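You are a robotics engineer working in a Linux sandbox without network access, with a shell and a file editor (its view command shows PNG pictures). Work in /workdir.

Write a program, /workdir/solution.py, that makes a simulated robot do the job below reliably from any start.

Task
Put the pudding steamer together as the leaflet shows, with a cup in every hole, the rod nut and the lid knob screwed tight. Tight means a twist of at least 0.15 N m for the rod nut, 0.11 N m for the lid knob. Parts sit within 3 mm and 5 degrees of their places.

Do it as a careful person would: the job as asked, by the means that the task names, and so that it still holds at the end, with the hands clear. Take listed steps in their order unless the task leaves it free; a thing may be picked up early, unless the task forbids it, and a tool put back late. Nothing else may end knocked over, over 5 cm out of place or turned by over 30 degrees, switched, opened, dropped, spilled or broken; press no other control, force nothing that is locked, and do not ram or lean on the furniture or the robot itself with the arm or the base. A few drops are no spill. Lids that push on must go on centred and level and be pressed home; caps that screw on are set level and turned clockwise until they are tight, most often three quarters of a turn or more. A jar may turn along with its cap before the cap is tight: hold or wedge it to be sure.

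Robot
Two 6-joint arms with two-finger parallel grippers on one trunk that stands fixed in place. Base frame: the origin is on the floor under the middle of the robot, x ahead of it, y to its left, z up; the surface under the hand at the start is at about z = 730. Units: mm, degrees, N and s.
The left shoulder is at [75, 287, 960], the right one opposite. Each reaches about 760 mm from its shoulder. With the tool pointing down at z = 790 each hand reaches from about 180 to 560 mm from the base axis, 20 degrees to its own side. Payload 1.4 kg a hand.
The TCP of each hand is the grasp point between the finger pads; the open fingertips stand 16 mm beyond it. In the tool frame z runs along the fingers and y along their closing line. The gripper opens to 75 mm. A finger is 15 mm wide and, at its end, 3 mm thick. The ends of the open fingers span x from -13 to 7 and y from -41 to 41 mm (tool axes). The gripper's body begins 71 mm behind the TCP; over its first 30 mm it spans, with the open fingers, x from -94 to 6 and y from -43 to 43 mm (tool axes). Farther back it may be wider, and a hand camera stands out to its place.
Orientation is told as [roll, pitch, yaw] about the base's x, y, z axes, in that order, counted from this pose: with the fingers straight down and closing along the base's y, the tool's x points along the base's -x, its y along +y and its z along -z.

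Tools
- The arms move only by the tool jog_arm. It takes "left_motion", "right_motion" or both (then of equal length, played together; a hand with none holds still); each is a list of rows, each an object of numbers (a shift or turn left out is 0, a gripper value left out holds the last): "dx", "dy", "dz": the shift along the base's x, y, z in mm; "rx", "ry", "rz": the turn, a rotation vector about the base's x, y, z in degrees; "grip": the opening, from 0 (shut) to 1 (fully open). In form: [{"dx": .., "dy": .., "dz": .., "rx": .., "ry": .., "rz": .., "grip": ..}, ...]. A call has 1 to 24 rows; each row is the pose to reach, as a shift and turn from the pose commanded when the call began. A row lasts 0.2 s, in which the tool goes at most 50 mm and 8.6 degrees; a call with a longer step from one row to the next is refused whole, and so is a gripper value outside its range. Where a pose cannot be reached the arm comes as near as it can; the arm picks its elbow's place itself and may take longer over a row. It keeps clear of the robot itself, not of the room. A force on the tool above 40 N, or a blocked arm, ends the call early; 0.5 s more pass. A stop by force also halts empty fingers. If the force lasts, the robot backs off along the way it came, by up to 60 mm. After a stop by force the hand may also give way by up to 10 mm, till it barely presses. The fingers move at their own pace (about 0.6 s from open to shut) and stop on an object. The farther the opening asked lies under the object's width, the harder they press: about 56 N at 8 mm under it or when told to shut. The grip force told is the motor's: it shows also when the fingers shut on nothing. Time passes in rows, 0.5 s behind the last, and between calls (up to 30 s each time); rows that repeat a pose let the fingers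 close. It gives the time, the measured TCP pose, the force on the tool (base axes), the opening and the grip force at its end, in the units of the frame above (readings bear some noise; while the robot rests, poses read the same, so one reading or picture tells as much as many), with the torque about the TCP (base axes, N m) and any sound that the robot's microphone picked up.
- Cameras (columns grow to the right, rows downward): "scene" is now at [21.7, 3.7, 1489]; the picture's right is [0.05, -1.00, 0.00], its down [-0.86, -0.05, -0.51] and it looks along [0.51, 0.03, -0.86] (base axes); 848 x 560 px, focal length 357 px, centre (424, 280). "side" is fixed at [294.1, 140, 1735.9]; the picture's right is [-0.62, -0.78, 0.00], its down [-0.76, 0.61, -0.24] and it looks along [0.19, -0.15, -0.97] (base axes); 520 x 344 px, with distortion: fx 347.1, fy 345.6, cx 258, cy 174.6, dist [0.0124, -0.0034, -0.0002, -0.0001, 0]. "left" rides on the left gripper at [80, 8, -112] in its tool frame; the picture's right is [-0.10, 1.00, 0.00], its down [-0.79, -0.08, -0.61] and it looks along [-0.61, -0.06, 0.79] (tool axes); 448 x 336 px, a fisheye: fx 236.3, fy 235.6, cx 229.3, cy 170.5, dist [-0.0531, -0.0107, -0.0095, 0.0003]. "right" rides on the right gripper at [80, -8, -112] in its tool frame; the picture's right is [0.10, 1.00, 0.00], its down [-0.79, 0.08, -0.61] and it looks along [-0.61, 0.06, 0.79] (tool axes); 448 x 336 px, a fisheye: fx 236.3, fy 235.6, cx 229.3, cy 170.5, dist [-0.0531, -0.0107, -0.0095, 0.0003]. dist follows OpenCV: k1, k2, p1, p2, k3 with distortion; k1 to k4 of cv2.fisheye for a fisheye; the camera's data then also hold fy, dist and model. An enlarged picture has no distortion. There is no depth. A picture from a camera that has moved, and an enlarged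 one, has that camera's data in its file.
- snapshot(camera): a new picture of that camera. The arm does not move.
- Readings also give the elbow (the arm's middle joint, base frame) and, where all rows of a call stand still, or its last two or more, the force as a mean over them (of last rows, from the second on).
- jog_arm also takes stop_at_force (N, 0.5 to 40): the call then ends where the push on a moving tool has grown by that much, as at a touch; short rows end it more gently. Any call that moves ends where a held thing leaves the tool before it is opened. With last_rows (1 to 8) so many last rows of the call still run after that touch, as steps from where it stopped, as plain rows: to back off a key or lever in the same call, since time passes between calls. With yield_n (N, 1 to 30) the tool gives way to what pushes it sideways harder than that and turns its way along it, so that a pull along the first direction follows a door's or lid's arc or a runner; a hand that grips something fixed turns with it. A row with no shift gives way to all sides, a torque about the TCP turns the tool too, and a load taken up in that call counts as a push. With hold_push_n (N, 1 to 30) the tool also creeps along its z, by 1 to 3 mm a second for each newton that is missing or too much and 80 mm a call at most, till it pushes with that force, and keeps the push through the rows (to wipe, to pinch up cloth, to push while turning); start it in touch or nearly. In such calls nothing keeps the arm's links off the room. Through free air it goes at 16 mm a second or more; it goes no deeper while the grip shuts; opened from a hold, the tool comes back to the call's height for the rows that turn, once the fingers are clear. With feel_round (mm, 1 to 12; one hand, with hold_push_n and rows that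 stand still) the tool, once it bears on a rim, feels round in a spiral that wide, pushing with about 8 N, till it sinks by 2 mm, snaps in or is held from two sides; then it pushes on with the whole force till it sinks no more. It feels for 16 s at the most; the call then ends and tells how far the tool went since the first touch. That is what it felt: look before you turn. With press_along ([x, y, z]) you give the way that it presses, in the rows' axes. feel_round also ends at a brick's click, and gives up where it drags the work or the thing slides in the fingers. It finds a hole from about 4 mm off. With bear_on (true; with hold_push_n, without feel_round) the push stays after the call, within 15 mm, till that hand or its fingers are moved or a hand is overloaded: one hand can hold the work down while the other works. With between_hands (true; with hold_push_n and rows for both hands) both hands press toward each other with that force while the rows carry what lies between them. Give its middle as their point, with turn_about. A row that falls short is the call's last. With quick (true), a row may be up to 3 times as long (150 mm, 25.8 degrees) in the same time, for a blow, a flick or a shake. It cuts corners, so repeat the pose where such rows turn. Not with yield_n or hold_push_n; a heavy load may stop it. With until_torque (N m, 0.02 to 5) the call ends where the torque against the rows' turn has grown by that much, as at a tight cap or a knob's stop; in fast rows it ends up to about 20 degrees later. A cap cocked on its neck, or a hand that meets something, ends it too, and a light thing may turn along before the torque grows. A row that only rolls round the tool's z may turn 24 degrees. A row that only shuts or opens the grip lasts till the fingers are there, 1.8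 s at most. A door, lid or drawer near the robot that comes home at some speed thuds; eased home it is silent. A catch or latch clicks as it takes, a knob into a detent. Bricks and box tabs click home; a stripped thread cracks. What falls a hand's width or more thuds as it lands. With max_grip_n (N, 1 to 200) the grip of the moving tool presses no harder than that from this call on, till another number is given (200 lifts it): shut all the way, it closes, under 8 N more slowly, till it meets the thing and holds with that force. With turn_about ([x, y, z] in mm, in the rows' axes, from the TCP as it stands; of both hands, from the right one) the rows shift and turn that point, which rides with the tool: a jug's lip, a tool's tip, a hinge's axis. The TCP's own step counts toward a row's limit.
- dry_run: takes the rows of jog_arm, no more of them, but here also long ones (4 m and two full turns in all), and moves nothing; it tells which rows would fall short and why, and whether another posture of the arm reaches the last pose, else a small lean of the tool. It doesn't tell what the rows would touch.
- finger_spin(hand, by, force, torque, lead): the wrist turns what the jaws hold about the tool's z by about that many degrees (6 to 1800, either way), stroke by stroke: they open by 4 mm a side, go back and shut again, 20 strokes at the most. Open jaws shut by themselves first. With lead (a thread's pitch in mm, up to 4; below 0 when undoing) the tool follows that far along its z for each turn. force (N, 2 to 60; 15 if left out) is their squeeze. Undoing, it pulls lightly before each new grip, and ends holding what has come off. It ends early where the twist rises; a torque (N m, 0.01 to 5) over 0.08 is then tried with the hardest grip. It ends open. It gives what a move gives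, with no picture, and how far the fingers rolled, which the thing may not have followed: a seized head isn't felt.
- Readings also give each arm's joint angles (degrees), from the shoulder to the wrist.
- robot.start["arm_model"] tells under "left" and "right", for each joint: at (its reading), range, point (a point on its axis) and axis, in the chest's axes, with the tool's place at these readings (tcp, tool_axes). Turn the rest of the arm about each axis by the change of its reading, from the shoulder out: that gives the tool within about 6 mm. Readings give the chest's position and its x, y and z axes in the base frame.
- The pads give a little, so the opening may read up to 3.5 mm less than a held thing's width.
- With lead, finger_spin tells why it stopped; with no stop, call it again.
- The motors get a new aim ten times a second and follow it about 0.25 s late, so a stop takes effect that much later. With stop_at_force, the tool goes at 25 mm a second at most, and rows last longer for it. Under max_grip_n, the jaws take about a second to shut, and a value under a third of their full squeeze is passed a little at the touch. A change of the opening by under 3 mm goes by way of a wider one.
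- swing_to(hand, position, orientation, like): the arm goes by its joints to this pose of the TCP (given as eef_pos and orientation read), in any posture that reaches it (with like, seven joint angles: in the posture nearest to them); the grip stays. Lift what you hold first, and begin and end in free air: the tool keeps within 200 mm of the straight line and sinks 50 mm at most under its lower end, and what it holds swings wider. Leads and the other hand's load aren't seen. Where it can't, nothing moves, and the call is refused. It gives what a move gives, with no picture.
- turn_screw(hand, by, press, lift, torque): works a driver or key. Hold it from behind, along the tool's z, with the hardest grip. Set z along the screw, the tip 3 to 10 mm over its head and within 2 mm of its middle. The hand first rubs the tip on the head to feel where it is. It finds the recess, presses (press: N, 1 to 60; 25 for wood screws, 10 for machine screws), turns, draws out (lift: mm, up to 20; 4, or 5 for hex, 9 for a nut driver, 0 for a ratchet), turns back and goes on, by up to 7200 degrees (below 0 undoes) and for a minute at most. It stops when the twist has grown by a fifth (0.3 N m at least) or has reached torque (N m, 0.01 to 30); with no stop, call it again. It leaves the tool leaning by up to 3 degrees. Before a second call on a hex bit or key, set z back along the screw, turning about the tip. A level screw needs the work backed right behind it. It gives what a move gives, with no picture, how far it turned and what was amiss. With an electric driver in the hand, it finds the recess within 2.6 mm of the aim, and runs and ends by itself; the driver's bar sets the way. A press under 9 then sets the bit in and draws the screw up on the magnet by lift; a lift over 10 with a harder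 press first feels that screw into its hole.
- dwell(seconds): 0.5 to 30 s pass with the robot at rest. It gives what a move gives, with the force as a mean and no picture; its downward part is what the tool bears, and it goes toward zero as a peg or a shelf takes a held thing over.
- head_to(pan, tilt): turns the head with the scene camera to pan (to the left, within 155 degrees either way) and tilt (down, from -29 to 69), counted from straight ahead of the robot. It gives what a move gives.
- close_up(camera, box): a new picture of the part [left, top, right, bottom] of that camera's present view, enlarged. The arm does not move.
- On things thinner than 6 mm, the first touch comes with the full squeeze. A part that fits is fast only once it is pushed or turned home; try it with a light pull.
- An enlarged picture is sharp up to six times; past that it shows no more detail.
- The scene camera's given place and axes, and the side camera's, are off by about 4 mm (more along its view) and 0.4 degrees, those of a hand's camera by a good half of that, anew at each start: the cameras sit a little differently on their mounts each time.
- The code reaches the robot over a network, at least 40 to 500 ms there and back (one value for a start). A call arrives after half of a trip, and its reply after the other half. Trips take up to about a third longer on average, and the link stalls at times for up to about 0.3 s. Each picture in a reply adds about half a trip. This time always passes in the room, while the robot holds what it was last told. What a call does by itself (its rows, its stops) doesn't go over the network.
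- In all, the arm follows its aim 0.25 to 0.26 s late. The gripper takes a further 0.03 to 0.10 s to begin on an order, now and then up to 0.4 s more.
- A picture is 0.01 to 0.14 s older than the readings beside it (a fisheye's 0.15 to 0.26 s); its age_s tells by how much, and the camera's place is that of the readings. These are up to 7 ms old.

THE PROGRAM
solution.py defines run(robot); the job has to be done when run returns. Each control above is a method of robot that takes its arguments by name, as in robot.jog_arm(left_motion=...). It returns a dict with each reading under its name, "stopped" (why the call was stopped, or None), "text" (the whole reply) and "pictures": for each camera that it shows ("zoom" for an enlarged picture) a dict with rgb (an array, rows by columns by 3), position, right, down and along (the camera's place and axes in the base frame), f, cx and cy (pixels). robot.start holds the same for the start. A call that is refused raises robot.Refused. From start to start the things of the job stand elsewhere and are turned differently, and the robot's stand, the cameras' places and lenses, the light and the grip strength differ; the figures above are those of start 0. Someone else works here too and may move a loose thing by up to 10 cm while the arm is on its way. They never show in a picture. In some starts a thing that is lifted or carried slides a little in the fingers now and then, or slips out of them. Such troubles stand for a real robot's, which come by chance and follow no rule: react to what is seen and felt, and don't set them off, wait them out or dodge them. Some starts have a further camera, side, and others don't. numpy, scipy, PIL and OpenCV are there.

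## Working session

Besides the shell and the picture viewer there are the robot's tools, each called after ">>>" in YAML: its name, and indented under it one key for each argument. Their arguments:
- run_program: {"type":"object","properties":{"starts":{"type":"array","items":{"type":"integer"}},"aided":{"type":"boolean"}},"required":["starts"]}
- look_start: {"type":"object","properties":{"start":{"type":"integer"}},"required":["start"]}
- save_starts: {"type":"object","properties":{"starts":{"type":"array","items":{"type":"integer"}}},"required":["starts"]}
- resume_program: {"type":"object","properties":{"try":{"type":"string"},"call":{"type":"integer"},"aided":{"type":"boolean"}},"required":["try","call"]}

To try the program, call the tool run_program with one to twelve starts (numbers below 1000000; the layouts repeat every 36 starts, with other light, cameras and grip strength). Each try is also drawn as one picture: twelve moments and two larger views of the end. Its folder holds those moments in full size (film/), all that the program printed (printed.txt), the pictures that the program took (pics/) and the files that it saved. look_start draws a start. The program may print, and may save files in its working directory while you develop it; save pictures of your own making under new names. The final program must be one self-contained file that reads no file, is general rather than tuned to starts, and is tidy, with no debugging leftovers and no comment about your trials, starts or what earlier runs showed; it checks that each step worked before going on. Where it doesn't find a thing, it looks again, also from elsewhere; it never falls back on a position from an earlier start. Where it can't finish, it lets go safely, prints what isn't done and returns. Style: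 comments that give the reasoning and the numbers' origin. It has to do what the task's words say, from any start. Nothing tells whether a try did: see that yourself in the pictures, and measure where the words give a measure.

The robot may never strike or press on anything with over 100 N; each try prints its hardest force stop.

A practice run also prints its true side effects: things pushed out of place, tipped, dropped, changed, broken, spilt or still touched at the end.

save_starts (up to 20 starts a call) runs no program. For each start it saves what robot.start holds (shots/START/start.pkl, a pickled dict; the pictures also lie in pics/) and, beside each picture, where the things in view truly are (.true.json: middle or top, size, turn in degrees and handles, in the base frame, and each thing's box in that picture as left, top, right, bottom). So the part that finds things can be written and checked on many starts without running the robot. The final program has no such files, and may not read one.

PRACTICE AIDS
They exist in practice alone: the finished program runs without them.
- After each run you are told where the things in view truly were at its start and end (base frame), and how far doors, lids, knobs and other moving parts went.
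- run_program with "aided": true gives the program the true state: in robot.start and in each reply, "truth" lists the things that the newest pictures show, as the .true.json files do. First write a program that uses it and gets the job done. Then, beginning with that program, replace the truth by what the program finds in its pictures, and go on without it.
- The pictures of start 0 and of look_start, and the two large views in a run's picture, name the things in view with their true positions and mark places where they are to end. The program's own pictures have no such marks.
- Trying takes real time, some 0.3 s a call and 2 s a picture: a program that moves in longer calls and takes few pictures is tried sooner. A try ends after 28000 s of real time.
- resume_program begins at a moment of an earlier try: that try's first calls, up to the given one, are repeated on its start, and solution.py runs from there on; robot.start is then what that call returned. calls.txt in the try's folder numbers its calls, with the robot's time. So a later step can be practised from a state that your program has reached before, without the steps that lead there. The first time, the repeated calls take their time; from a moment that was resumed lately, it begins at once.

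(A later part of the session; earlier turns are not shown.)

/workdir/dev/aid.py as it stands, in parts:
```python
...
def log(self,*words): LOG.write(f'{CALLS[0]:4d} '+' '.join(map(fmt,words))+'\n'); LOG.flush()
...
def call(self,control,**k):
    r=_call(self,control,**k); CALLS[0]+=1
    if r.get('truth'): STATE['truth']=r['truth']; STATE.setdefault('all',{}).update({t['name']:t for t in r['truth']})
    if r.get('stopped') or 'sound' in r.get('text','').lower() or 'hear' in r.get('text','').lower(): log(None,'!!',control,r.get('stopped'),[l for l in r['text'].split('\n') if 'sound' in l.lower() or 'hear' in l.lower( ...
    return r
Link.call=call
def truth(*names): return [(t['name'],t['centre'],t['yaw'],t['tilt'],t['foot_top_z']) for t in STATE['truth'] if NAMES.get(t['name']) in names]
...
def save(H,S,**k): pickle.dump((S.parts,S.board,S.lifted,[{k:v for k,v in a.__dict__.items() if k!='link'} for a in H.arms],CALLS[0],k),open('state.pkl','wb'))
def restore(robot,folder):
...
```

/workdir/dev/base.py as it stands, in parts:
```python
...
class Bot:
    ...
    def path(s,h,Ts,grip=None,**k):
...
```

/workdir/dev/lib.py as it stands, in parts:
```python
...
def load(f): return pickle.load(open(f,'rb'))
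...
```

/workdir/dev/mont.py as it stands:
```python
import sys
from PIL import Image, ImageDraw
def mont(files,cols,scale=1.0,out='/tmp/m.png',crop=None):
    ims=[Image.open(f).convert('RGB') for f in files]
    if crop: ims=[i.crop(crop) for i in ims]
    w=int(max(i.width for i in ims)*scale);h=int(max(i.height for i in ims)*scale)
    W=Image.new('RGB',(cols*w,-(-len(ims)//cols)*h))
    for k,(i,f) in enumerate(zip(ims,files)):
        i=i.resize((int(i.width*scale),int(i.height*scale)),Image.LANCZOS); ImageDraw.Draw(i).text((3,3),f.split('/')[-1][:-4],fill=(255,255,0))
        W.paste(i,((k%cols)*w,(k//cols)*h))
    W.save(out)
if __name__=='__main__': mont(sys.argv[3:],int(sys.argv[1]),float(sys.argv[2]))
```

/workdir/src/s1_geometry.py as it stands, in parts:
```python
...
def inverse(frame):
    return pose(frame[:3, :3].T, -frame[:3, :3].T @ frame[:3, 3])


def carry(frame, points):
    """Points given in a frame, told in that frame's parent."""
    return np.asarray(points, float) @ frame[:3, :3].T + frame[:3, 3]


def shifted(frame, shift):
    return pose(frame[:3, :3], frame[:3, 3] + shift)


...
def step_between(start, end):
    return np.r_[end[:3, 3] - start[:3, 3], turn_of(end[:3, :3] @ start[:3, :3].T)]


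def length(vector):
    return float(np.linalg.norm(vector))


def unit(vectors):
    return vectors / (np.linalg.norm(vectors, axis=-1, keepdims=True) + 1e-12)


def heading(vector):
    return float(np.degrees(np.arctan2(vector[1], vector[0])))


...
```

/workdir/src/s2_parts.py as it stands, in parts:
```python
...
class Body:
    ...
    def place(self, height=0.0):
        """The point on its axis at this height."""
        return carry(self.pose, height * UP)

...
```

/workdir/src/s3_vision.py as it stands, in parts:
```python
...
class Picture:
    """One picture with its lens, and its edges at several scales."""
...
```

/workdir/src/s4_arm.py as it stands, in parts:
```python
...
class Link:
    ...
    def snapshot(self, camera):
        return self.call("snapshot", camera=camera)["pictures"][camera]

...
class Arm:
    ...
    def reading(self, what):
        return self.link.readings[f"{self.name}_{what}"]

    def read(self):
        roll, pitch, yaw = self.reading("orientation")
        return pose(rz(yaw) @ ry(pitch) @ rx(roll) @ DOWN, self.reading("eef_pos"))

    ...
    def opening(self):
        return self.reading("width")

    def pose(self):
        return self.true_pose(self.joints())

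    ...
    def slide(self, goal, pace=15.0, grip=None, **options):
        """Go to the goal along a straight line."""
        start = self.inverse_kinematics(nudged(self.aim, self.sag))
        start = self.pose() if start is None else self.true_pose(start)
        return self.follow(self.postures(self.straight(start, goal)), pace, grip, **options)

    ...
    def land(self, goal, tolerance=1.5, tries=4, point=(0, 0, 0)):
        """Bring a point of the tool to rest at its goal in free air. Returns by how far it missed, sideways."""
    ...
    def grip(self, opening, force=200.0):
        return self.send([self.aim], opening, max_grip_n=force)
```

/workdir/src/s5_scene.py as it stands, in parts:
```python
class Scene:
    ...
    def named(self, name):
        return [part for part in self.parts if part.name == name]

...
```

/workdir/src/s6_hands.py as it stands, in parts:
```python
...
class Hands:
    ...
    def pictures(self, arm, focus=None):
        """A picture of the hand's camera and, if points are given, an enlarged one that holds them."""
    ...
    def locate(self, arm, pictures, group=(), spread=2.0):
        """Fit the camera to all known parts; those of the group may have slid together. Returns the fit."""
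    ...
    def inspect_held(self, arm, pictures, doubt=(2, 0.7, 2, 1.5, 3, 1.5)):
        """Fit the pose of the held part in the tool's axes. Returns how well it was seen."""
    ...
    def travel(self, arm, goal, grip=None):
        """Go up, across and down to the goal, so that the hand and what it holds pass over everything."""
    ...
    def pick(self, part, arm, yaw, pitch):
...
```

View /tmp/m.png

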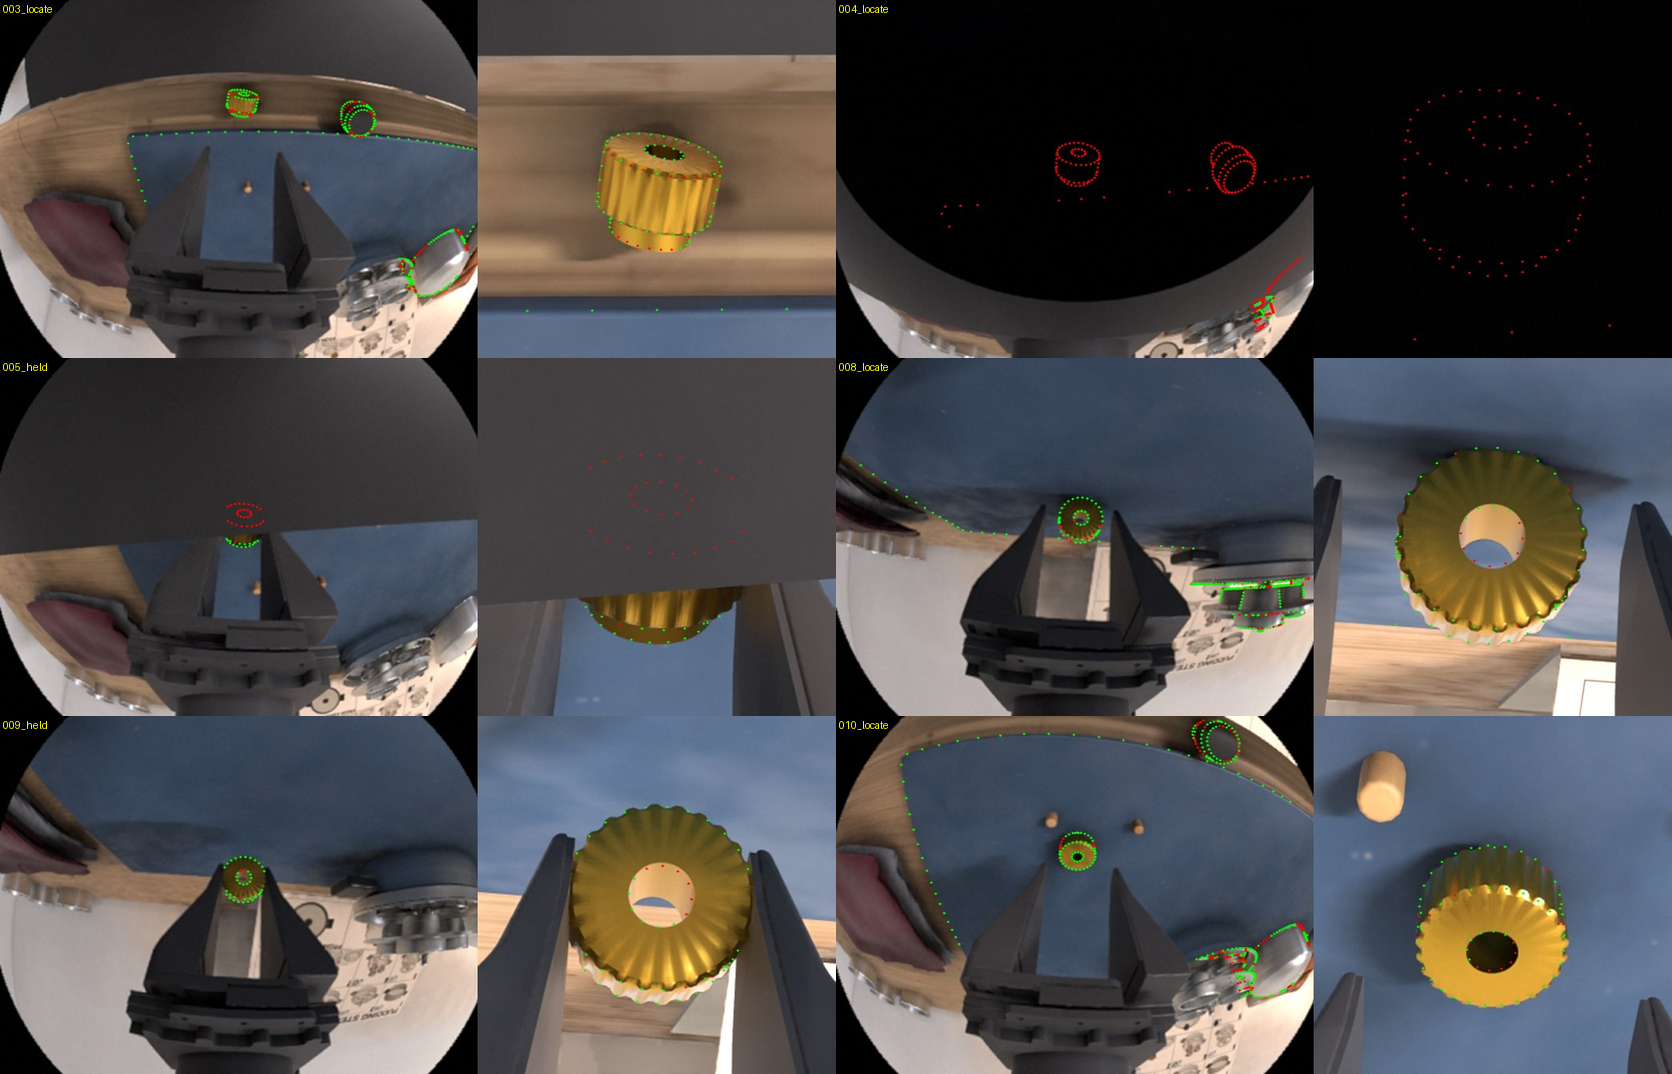

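```bash
cd /workdir/runs/013_start10 && rm -f /tmp/m*.png; python3 - <<'EOF'
import sys; sys.path.insert(0,'/workdir/dev')
from lib import *
for f in ('001_locate','003_locate','004_locate','010_locate'):
    d=load(f+'.pkl'); print(f,d['camfit'][:3,3],d['camfit'][:3,2])
ims=[cv2.resize(load(f+'.pkl')['pics'][0]['rgb'],(560,420)) for f in ('001_locate',)]
import glob
print(sorted(glob.glob('film/*')))
EOF
python3 ../../dev/mont.py 2 1 001_locate.jpg ../../shots/10/pics/*scene.png $(ls film/* | sed -n '2p;3p')
```

```text
001_locate [ 154.34 -335.38  913.52] [ 0.61  0.07 -0.79]
003_locate [ 143.35 -324.76  946.38] [ 0.61  0.   -0.79]
004_locate [ 133.9  -316.97  867.96] [ 0.61 -0.05 -0.79]
010_locate [ 221.71 -311.63  899.69] [ 0.72  0.08 -0.69]
['film/00_0s.png', 'film/01_26s.png', 'film/02_53s.png', 'film/03_86s.png', 'film/04_113s.png', 'film/05_148s.png', 'film/06_185s.png', 'film/07_238s.png', 'film/08_299s.png', 'film/09_392s.png', 'film/10_492s.png', 'film/11_559s.png']
```

View /tmp/m.png

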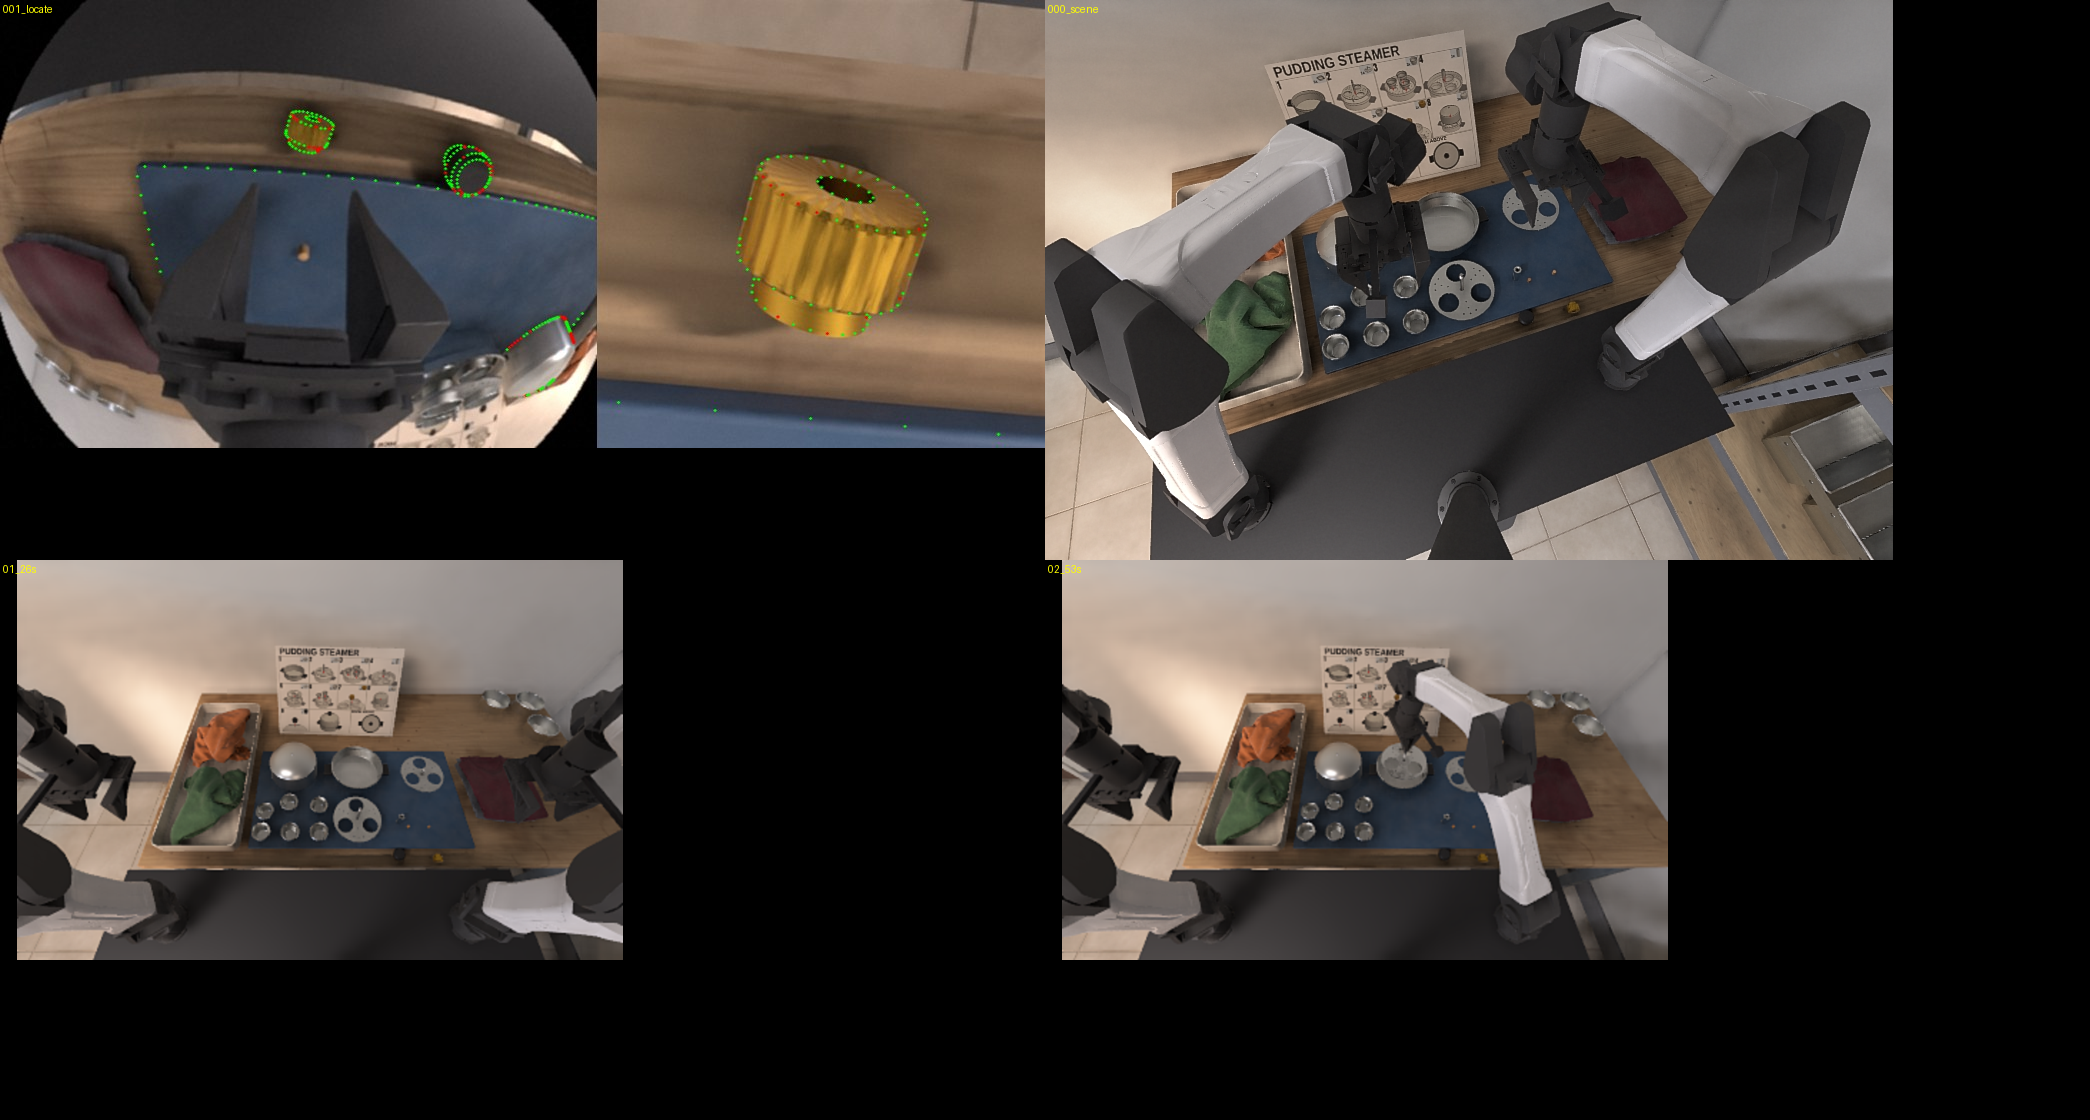

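```bash
cd /workdir/runs/013_start10 && python3 - <<'EOF'
import sys; sys.path.insert(0,'/workdir/dev')
from lib import *
def ray(d,cam,u,v):
    K=np.array([[d['f'],0,d['cx']],[0,d['fy'],d['cy']],[0,0,1.]]); p=cv2.fisheye.undistortPoints(np.array([[[u,v]]],float),K,np.array(d['dist'],float))[0,0]; return unit(cam[:3,:3]@np.r_[p,1])
for f in ('001_locate','003_locate'):
    d=load(f+'.pkl'); im=d['pics'][0]['rgb'].astype(int); col=im[:,200]; v=np.argmax(col[:,0]-col[:,2]>12); r=ray(d['pics'][0],d['camfit'],200,v); c=d['camfit'][:3,3]
    print(f,v,[(z,round(c[0]+r[0]*(z-c[2])/r[2],1)) for z in (900,890,880,870,860)])
d=load('../010_start10/scene.pkl'); d=d if 'rgb' in d else d['pic']; p=Picture(d); 
for u in (380,424,470):
  col=p.rgb[:,u].astype(int); v=560-np.argmax((col[::-1,0]-col[::-1,2])>15); r=p.pose[:3,:3]@np.r_[(np.array([u,v])-p.centre)/p.focal,1]; c=p.pose[:3,3]; print(v,[(z,round(c[0]+r[0]*(z-c[2])/r[2],1)) for z in (900,890,880,870,860)])
EOF
cd /workdir; cat > solution.py <<'EOF'
import sys; sys.path.insert(0,'/workdir/dev')
from aid import *
def run(robot):
    L,S,H,_=restore(robot,'013_start10'); arm=H.arms[1]
    pan,foot,tube,flat,nut,lid,knob=(S.named(n)[0] for n in ('pan','footed tier','tube','flat tier','nut','lid','knob'))
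    stack=[p for p in S.parts if length((p.place()-pan.place())[:2])<60]
    foot.pose=pose(rz(-14),[485.3,-122.6,744.4]); tube.pose=shifted(foot.pose,25.7*UP); flat.pose=pose(rz(-10),foot.place(65.7)); pan.pose=pose(place=[488,-122,742])
    for c in stack:
        if c.name=='cup':
            t=flat if c.place()[2]>770 else foot; c.pose=pose(place=min((carry(t.pose,[*h,(2.2 if t is flat else 25.7)-19.5]) for h in HOLES),key=lambda p:length(p-c.place())))
    H.pick(nut,arm,0,12); out=heading(foot.place()-arm.shoulder); ty=heading(inverse(arm.held.pose)[:3,1])-90; yaw=out+45-ty
    goal=lambda h,a=0: pose(rz(yaw+a),foot.place(93.4)+h*UP)@inverse(arm.held.pose)
    focus=lambda h: np.r_[carry(pose(place=foot.place(93.4+h)),nut.shape.edges[::3,PLACE]),carry(pose(place=foot.place(70)),nut.shape.edges[::3,PLACE])]
    def look(h):
        pics=H.pictures(arm,focus(h)); b=arm.held.pose; H.inspect_held(arm,pics); log(H,'held moved',step_between(b,arm.held.pose)); b=foot.pose; H.locate(arm,pics,stack); log(H,'stack moved',step_between(b,foot.pose),'at',(arm.pose()@arm.held.pose)[:3,3]-foot.place(93.4),truth('nut','flat tier'))
    def state(t): log(H,t,'nut',(arm.pose()@arm.held.pose)[:3,3]-foot.place(93.4),'lag',step_between(arm.aim,arm.read()),'F',np.array(arm.reading('force')),'T',np.array(arm.reading('torque'))*100)
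    H.travel(arm,goal(25)); arm.land(goal(12),2,3); look(12); log(H,'land',arm.land(goal(3),.7,8,arm.held.place())); look(3); log(H,'land',arm.land(goal(3),.7,8,arm.held.place())); state('above')
    for h in (-2,-6,-12,-18): arm.slide(goal(h),4.); state(f'h{h}')
    look(0)
    for a in range(-15,-91,-15): arm.slide(goal(-18,a)); state(f'a{a}')
    look(0); save(H,S,yaw=yaw)
EOF
```

```text
001_locate 54 [(900, np.float64(156.6)), (890, np.float64(158.2)), (880, np.float64(159.9)), (870, np.float64(161.5)), (860, np.float64(163.2))]
003_locate 68 [(900, np.float64(153.6)), (890, np.float64(155.9)), (880, np.float64(158.1)), (870, np.float64(160.3)), (860, np.float64(162.5))]
435 [(900, np.float64(156.7)), (890, np.float64(158.9)), (880, np.float64(161.0)), (870, np.float64(163.2)), (860, np.float64(165.4))]
434 [(900, np.float64(158.1)), (890, np.float64(160.3)), (880, np.float64(162.5)), (870, np.float64(164.7)), (860, np.float64(166.9))]
433 [(900, np.float64(159.5)), (890, np.float64(161.7)), (880, np.float64(163.9)), (870, np.float64(166.2)), (860, np.float64(168.4))]
```

>>> resume_program:
  try: "013_start10"
  call: 365
  aided: true

```text
start 10: the program ran to its end; ended at 616 s after 40 calls; force stops 0; side effects: tier nut is still touched; picture: runs/014_start10/film.png
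truly, at the start (base frame, mm): steamer pan middle [490.0, -120.0, 765.0], turned -90.0 degrees; footed tier middle [323.0, -110.0, 788.0], turned -90.0 degrees; spacer tube middle [322.0, -235.0, 762.0], turned 59.0 degrees; flat tier middle [490.0, -342.0, 750.0], turned -90.0 degrees; pudding cup middle [282.0, 163.0, 758.0], turned 90.0 degrees; pudding cup middle [282.0, 82.0, 758.0], turned 90.0 degrees; pudding cup middle [282.0, 1.0, 758.0], turned 90.0 degrees; pudding cup middle [344.0, 159.0, 758.0], turned -85.0 degrees; pudding cup middle [373.0, 90.0, 758.0], turned -179.0 degrees; pudding cup middle [363.0, 1.0, 758.0], turned 90.0 degrees; domed lid middle [501.0, 83.0, 791.0], turned -97.0 degrees; rod nut middle [217.0, -326.0, 742.0], turned 79.0 degrees; lid knob middle [225.0, -219.0, 744.0], turned -11.0 degrees; steamer board middle [415.0, -120.0, 741.0], turned -90.0 degrees; green t-shirt middle [386.0, 340.0, 760.0], its own corners (two of the hem, then the upper outer ends) [[407.0, 385.0, 736.0], [373.0, 333.0, 761.0], [475.0, 429.0, 736.0], [303.0, 370.0, 735.0]], the middle of its top edge [483.0, 260.0, 737.0], 20% lying open; folded maroon t-shirt middle [435.0, -573.0, 761.0], turned -89.0 degrees
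truly, at the end (base frame, mm): steamer pan middle [488.0, -121.0, 765.0], turned -90.0 degrees; footed tier middle [491.0, -121.0, 792.0], turned -109.0 degrees; flat tier middle [491.0, -121.0, 819.0], turned -105.0 degrees; pudding cup middle [463.0, -150.0, 809.0], turned 41.0 degrees; pudding cup middle [461.0, -148.0, 766.0], turned 45.0 degrees; pudding cup middle [482.0, -83.0, 809.0], turned -106.0 degrees; pudding cup middle [531.0, -133.0, 809.0], turned 161.0 degrees; pudding cup middle [483.0, -81.0, 767.0], turned 88.0 degrees; domed lid middle [501.0, 83.0, 791.0], turned -97.0 degrees; rod nut middle [491.0, -121.0, 843.0], turned 110.0 degrees; lid knob middle [225.0, -219.0, 744.0], turned -11.0 degrees; steamer board middle [415.0, -120.0, 741.0], turned -90.0 degrees; leaflet middle [762.0, -65.0, 863.0], turned -92.0 degrees; green t-shirt middle [386.0, 340.0, 760.0], its own corners (two of the hem, then the upper outer ends) [[407.0, 385.0, 736.0], [373.0, 333.0, 761.0], [475.0, 429.0, 736.0], [303.0, 370.0, 735.0]], the middle of its top edge [483.0, 260.0, 737.0], 20% lying open; wash tray middle [512.0, 340.0, 755.0], turned -90.0 degrees
```

```bash
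cd /workdir/runs/014* && pwd && grep -v _locate log.txt | cut -c1-250; tail -3 calls.txt
```

```text
/workdir/runs/014_start10
 373 at grasp [0.9 0.1 -0.4 0.5 0.0 -0.1]
 374 gripped 24.40 20.50 [0.2 -0.1 -1.9 0.3 0.0 0.2]
 377 003_held right nut:92:0.91
 377 lifted 24.10 0.91 [0.3 -0.2 -1.0 0.2 -0.6 -0.1] sag [-4.1 0.2 -5.7 0.3 0.5 0.3]
 382 004_held right nut:92:0.86
 382 held moved [0.5 -0.0 -0.9 0.0 -0.2 -0.0]
 382 stack moved [-0.1 0.3 0.0 -0.1 -0.3 -0.4] at [-1.9 -0.7 13.9] [('flat tier', [485.0, -122.0, 819.0], -100.0, 0, [810.0, 827.0]), ('rod nut', [484.0, -122.0, 860.0], -163.0, 2, [850.0, 869.0])]
 384 land 0.66
 386 006_held right nut:92:0.77
 386 held moved [0.1 0.1 0.1 -0.3 0.5 0.1]
 386 stack moved [0.6 -0.3 0.0 -0.0 -0.1 -0.2] at [0.5 0.1 2.0] [('flat tier', [485.0, -122.0, 819.0], -100.0, 0, [810.0, 827.0]), ('rod nut', [486.0, -121.0, 848.0], -163.0, 1, [839.0, 857.0])]
 391 land 0.36
 391 above nut [-0.3 0.1 2.5] lag [-226.3 -11.4 57.7 0.1 1.9 -6.2] F [0.5 0.9 -0.3] T [3.0 1.0 -1.0]
 392 h-2 nut [0.3 -0.5 0.2] lag [-226.0 -12.0 60.0 0.1 1.8 -6.2] F [-2.5 -0.4 0.0] T [1.0 -1.0 -3.0]
 393 h-6 nut [-0.0 0.1 -1.9] lag [-226.2 -11.4 62.0 0.1 1.8 -6.1] F [-0.6 -0.1 -0.9] T [1.0 6.0 1.0]
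 394 h-12 nut [0.4 0.5 -3.1] lag [-225.8 -11.0 66.8 0.1 1.8 -6.1] F [0.2 0.2 3.9] T [3.0 13.0 0.0]
 395 h-18 nut [0.6 0.4 -3.4] lag [-225.5 -11.1 72.5 0.1 1.8 -6.1] F [1.7 -0.6 7.0] T [-2.0 11.0 3.0]
 397 008_held right nut:94:0.74
 397 held moved [-0.2 0.1 0.4 -0.2 0.4 0.0]
 397 stack moved [0.9 0.7 0.1 -0.0 0.0 0.0] at [-0.1 -0.5 -3.6] [('flat tier', [486.0, -122.0, 819.0], -100.0, 0, [810.0, 827.0]), ('rod nut', [486.0, -122.0, 843.0], -163.0, 0, [834.0, 852.0])]
 398 a-15 nut [-0.0 -0.4 -3.5] lag [-226.2 -12.0 72.3 0.5 1.6 -5.8] F [0.3 0.6 5.5] T [-6.0 7.0 5.0]
 399 a-30 nut [-0.2 -0.2 -3.8] lag [-226.4 -11.8 72.0 0.8 1.5 -5.8] F [-0.5 0.1 5.9] T [-11.0 -5.0 5.0]
 400 a-45 nut [0.1 -0.2 -3.5] lag [-226.4 -11.9 72.3 1.1 0.9 -5.4] F [-1.1 -0.8 3.9] T [-13.0 -7.0 5.0]
 401 a-60 nut [0.7 0.3 -3.7] lag [-226.0 -11.4 71.9 1.1 0.1 -5.4] F [-0.3 0.7 5.8] T [-11.0 5.0 2.0]
 402 a-75 nut [2.6 0.7 -4.3] lag [-224.2 -11.1 71.4 1.2 -0.4 -5.3] F [-3.9 -1.7 4.9] T [-21.0 0.0 0.0]
 403 a-90 nut [4.3 1.0 -3.8] lag [-222.7 -10.8 71.8 1.4 -1.2 -5.2] F [0.4 1.0 5.2] T [-36.0 7.0 -4.0]
 405 010_held right nut:94:0.79
 405 held moved [0.5 -0.3 -0.6 1.0 2.3 -0.3]
 405 stack moved [5.0 1.5 0.0 0.1 -0.1 -5.4] at [-0.2 -0.2 -3.9] [('flat tier', [491.0, -121.0, 819.0], -105.0, 0, [810.0, 828.0]), ('rod nut', [491.0, -121.0, 843.0], 110.0, 0, [834.0, 852.0])]
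403 615.4 s jog_arm
404 615.6 s snapshot
405 615.8 s close_up
```

```bash
cd /workdir/runs/014* && head -5 log.txt | cut -c1-250; sed -n 360,376p calls.txt; tail -4 ../013*/calls.txt; cat printed.txt | head
```

```text
 368 001_locate right cam [-0.2 -0.2 -0.5 -0.0 -0.0 -0.1] boar:36:1.00 pan:29:0.86 foot:14:0.29 flat:34:0.65 cup:10:0.20 cup:43:0.53 cup:37:0.43 lid:58:0.66 nut:130:0.82 knob:57:0.72
 373 002_locate right cam [-0.1 -0.3 -0.2 0.1 0.0 -0.0] boar:28:1.00 pan:24:0.92 flat:28:0.21 cup:39:0.51 cup:28:0.54 lid:32:0.62 nut:136:0.86 knob:51:0.84
 373 at grasp [0.9 0.1 -0.4 0.5 0.0 -0.1]
 374 gripped 24.40 20.50 [0.2 -0.1 -1.9 0.3 0.0 0.2]
 377 003_held right nut:92:0.91
360 554.8 s jog_arm
361 555.0 s snapshot
362 555.2 s close_up
363 558.8 s jog_arm
364 559.0 s snapshot
365 559.2 s close_up
366 562.6 s jog_arm
367 562.8 s snapshot
368 563.0 s close_up
369 565.0 s jog_arm
370 566.9 s jog_arm
371 568.6 s jog_arm
372 568.7 s snapshot
373 569.0 s close_up
374 570.9 s jog_arm
375 573.0 s jog_arm
376 573.2 s snapshot
362 555.2 s close_up
363 558.8 s jog_arm
364 559.0 s snapshot
365 559.2 s close_up
```

```bash
cd /workdir/runs && python3 - <<'EOF'
import sys; sys.path.insert(0,'/workdir/dev')
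from lib import *
import lib
for r in ('012_start10','013_start10','014_start10'):
    st=load(r+'/state.pkl'); arms=st[2] if len(st)==4 else st[3]
    for a in arms: print(r,a['name'],a['aim'][:3,3],a['sag'])
EOF
grep -n "step_between\|^def \|^from\|^import" ../dev/aid.py | cut -c1-120
```

```text
012_start10 left [230.3  434.05 998.03] [-0.88 -0.55  3.02  0.15 -0.25  0.08]
012_start10 right [ 236.01 -426.88  996.41] [-0.95 -0.19  2.3  -0.26 -0.25 -0.17]
013_start10 left [230.3  434.05 998.03] [-0.88 -0.55  3.02  0.15 -0.25  0.08]
013_start10 right [ 457.04 -415.69  937.49] [-222.38  -11.17   60.49   -0.8    -0.66   -5.86]
014_start10 left [230.3  434.05 998.03] [-0.88 -0.55  3.02  0.15 -0.25  0.08]
014_start10 right [ 713.53 -113.79  779.1 ] [-226.21  -11.42   57.83    0.02    2.     -6.27]
1:from lib import *
2:import lib
3:def fmt(w):
8:def log(self,*words): LOG.write(f'{CALLS[0]:4d} '+' '.join(map(fmt,words))+'\n'); LOG.flush()
9:def note(self,what,fit,arm=None):
11:    log(self,name,arm.name if arm else '',*(['cam',step_between(fit.camera.pose,fit.pose_of(fit.camera))] if what!='h
18:def pi(self,d): _pi(self,d); self.raw=d
21:def call(self,control,**k):
27:def truth(*names): return [(t['name'],t['centre'],t['yaw'],t['tilt'],t['foot_top_z']) for t in STATE['truth'] if NAME
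28:def aided_start(robot):
39:def save(H,S,**k): pickle.dump((S.parts,S.board,S.lifted,[{k:v for k,v in a.__dict__.items() if k!='link'} for a in H
40:def restore(robot,folder):
49:def head(H,S,name,z=55):
52:def rest(name,lean,head,xy,ground):
```

```bash
cd /workdir/runs && sed -n 329,340p 013_start10/calls.txt; cd /workdir; cp solution.py dev/exp_nut1.py; python3 - <<'EOF'
s=open('/workdir/dev/aid.py').read()
s=s.replace("    return r\nLink.call=call","    if control=='jog_arm': TEXT.write(f'--- {CALLS[0]} '+' | '.join(l for l in r['text'].split('\\n') if not l.startswith(('left_','right_','chest','head','clock')))+'\\n'); TEXT.flush()\n    return r\nLink.call=call").replace("N=[0];","TEXT=open('texts.txt','w'); N=[0];")
open('/workdir/dev/aid.py','w').write(s)
EOF
cat > solution.py <<'EOF'
import sys; sys.path.insert(0,'/workdir/dev')
from aid import *
def run(robot):
    L,S,H,k=restore(robot,'014_start10'); arm=H.arms[1]; yaw=k['yaw']
    pan,foot,tube,flat,nut,lid,knob=(S.named(n)[0] for n in ('pan','footed tier','tube','flat tier','nut','lid','knob'))
    stack=[p for p in S.parts if length((p.place()-pan.place())[:2])<60 and p is not nut]
    goal=lambda h,a=0: pose(rz(yaw+a),foot.place(93.4)+h*UP)@inverse(arm.held.pose)
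    def state(t): log(H,t,'nut',(arm.pose()@arm.held.pose)[:3,3]-foot.place(93.4),'lag',step_between(arm.aim,arm.read())-arm.sag,'F',np.array(arm.reading('force')),'T',np.array(arm.reading('torque'))*100,arm.opening())
    def tr(): L.snapshot('right'); log(H,truth('nut','flat tier'))
    h=-4
    for s in range(14):
        arm.slide(goal(h,-90)); arm.grip(36); arm.slide(goal(h+2,0)); arm.land(goal(h,0),1.5,2); tr(); arm.grip(0,25); state('grip')
        for a in (-30,-60,-90):
            arm.slide(goal(h-8,a)); state(f'a{a}')
            if arm.reading('torque')[2]>.16: save(H,S,yaw=yaw,h=h,a=a); tr(); return
        h=max((arm.pose()@arm.held.pose)[2,3]-foot.place(93.4)[2],-12); tr()
    save(H,S,yaw=yaw,h=h,a=a)
EOF
```

```text
329 500.6 s jog_arm
330 502.7 s jog_arm
331 502.9 s snapshot
332 503.1 s close_up
333 504.3 s jog_arm
334 506.0 s jog_arm
335 511.6 s jog_arm
336 516.2 s jog_arm
337 517.7 s jog_arm
338 518.8 s jog_arm
339 521.2 s jog_arm
340 521.4 s snapshot
```

>>> resume_program:
  try: "014_start10"
  call: 405
  aided: true

```text
start 10: the program ran to its end; ended at 840 s after 141 calls; force stops 0; side effects: tier nut is still touched; picture: runs/015_start10/film.png
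truly, at the start (base frame, mm): steamer pan middle [490.0, -120.0, 765.0], turned -90.0 degrees; footed tier middle [323.0, -110.0, 788.0], turned -90.0 degrees; spacer tube middle [322.0, -235.0, 762.0], turned 59.0 degrees; flat tier middle [490.0, -342.0, 750.0], turned -90.0 degrees; pudding cup middle [282.0, 163.0, 758.0], turned 90.0 degrees; pudding cup middle [282.0, 82.0, 758.0], turned 90.0 degrees; pudding cup middle [282.0, 1.0, 758.0], turned 90.0 degrees; pudding cup middle [344.0, 159.0, 758.0], turned -85.0 degrees; pudding cup middle [373.0, 90.0, 758.0], turned -179.0 degrees; pudding cup middle [363.0, 1.0, 758.0], turned 90.0 degrees; domed lid middle [501.0, 83.0, 791.0], turned -97.0 degrees; rod nut middle [217.0, -326.0, 742.0], turned 79.0 degrees; lid knob middle [225.0, -219.0, 744.0], turned -11.0 degrees; steamer board middle [415.0, -120.0, 741.0], turned -90.0 degrees; green t-shirt middle [386.0, 340.0, 760.0], its own corners (two of the hem, then the upper outer ends) [[407.0, 385.0, 736.0], [373.0, 333.0, 761.0], [475.0, 429.0, 736.0], [303.0, 370.0, 735.0]], the middle of its top edge [483.0, 260.0, 737.0], 20% lying open; folded maroon t-shirt middle [435.0, -573.0, 761.0], turned -89.0 degrees
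truly, at the end (base frame, mm): steamer pan middle [490.0, -121.0, 765.0], turned -91.0 degrees; footed tier middle [489.0, -123.0, 791.0], turned -117.0 degrees; flat tier middle [489.0, -123.0, 819.0], turned -88.0 degrees; pudding cup middle [468.0, -161.0, 809.0], turned 56.0 degrees; pudding cup middle [456.0, -146.0, 766.0], turned 37.0 degrees; pudding cup middle [465.0, -87.0, 809.0], turned -88.0 degrees; pudding cup middle [528.0, -121.0, 809.0], turned 164.0 degrees; pudding cup middle [488.0, -83.0, 766.0], turned 80.0 degrees; domed lid middle [501.0, 83.0, 791.0], turned -97.0 degrees; rod nut middle [489.0, -123.0, 839.0], turned -75.0 degrees; lid knob middle [225.0, -219.0, 744.0], turned -11.0 degrees; steamer board middle [415.0, -120.0, 741.0], turned -90.0 degrees; leaflet middle [762.0, -65.0, 863.0], turned -92.0 degrees; green t-shirt middle [386.0, 340.0, 760.0], its own corners (two of the hem, then the upper outer ends) [[407.0, 385.0, 736.0], [373.0, 333.0, 761.0], [475.0, 429.0, 736.0], [303.0, 370.0, 735.0]], the middle of its top edge [483.0, 260.0, 737.0], 20% lying open; wash tray middle [512.0, 340.0, 755.0], turned -90.0 degrees
```

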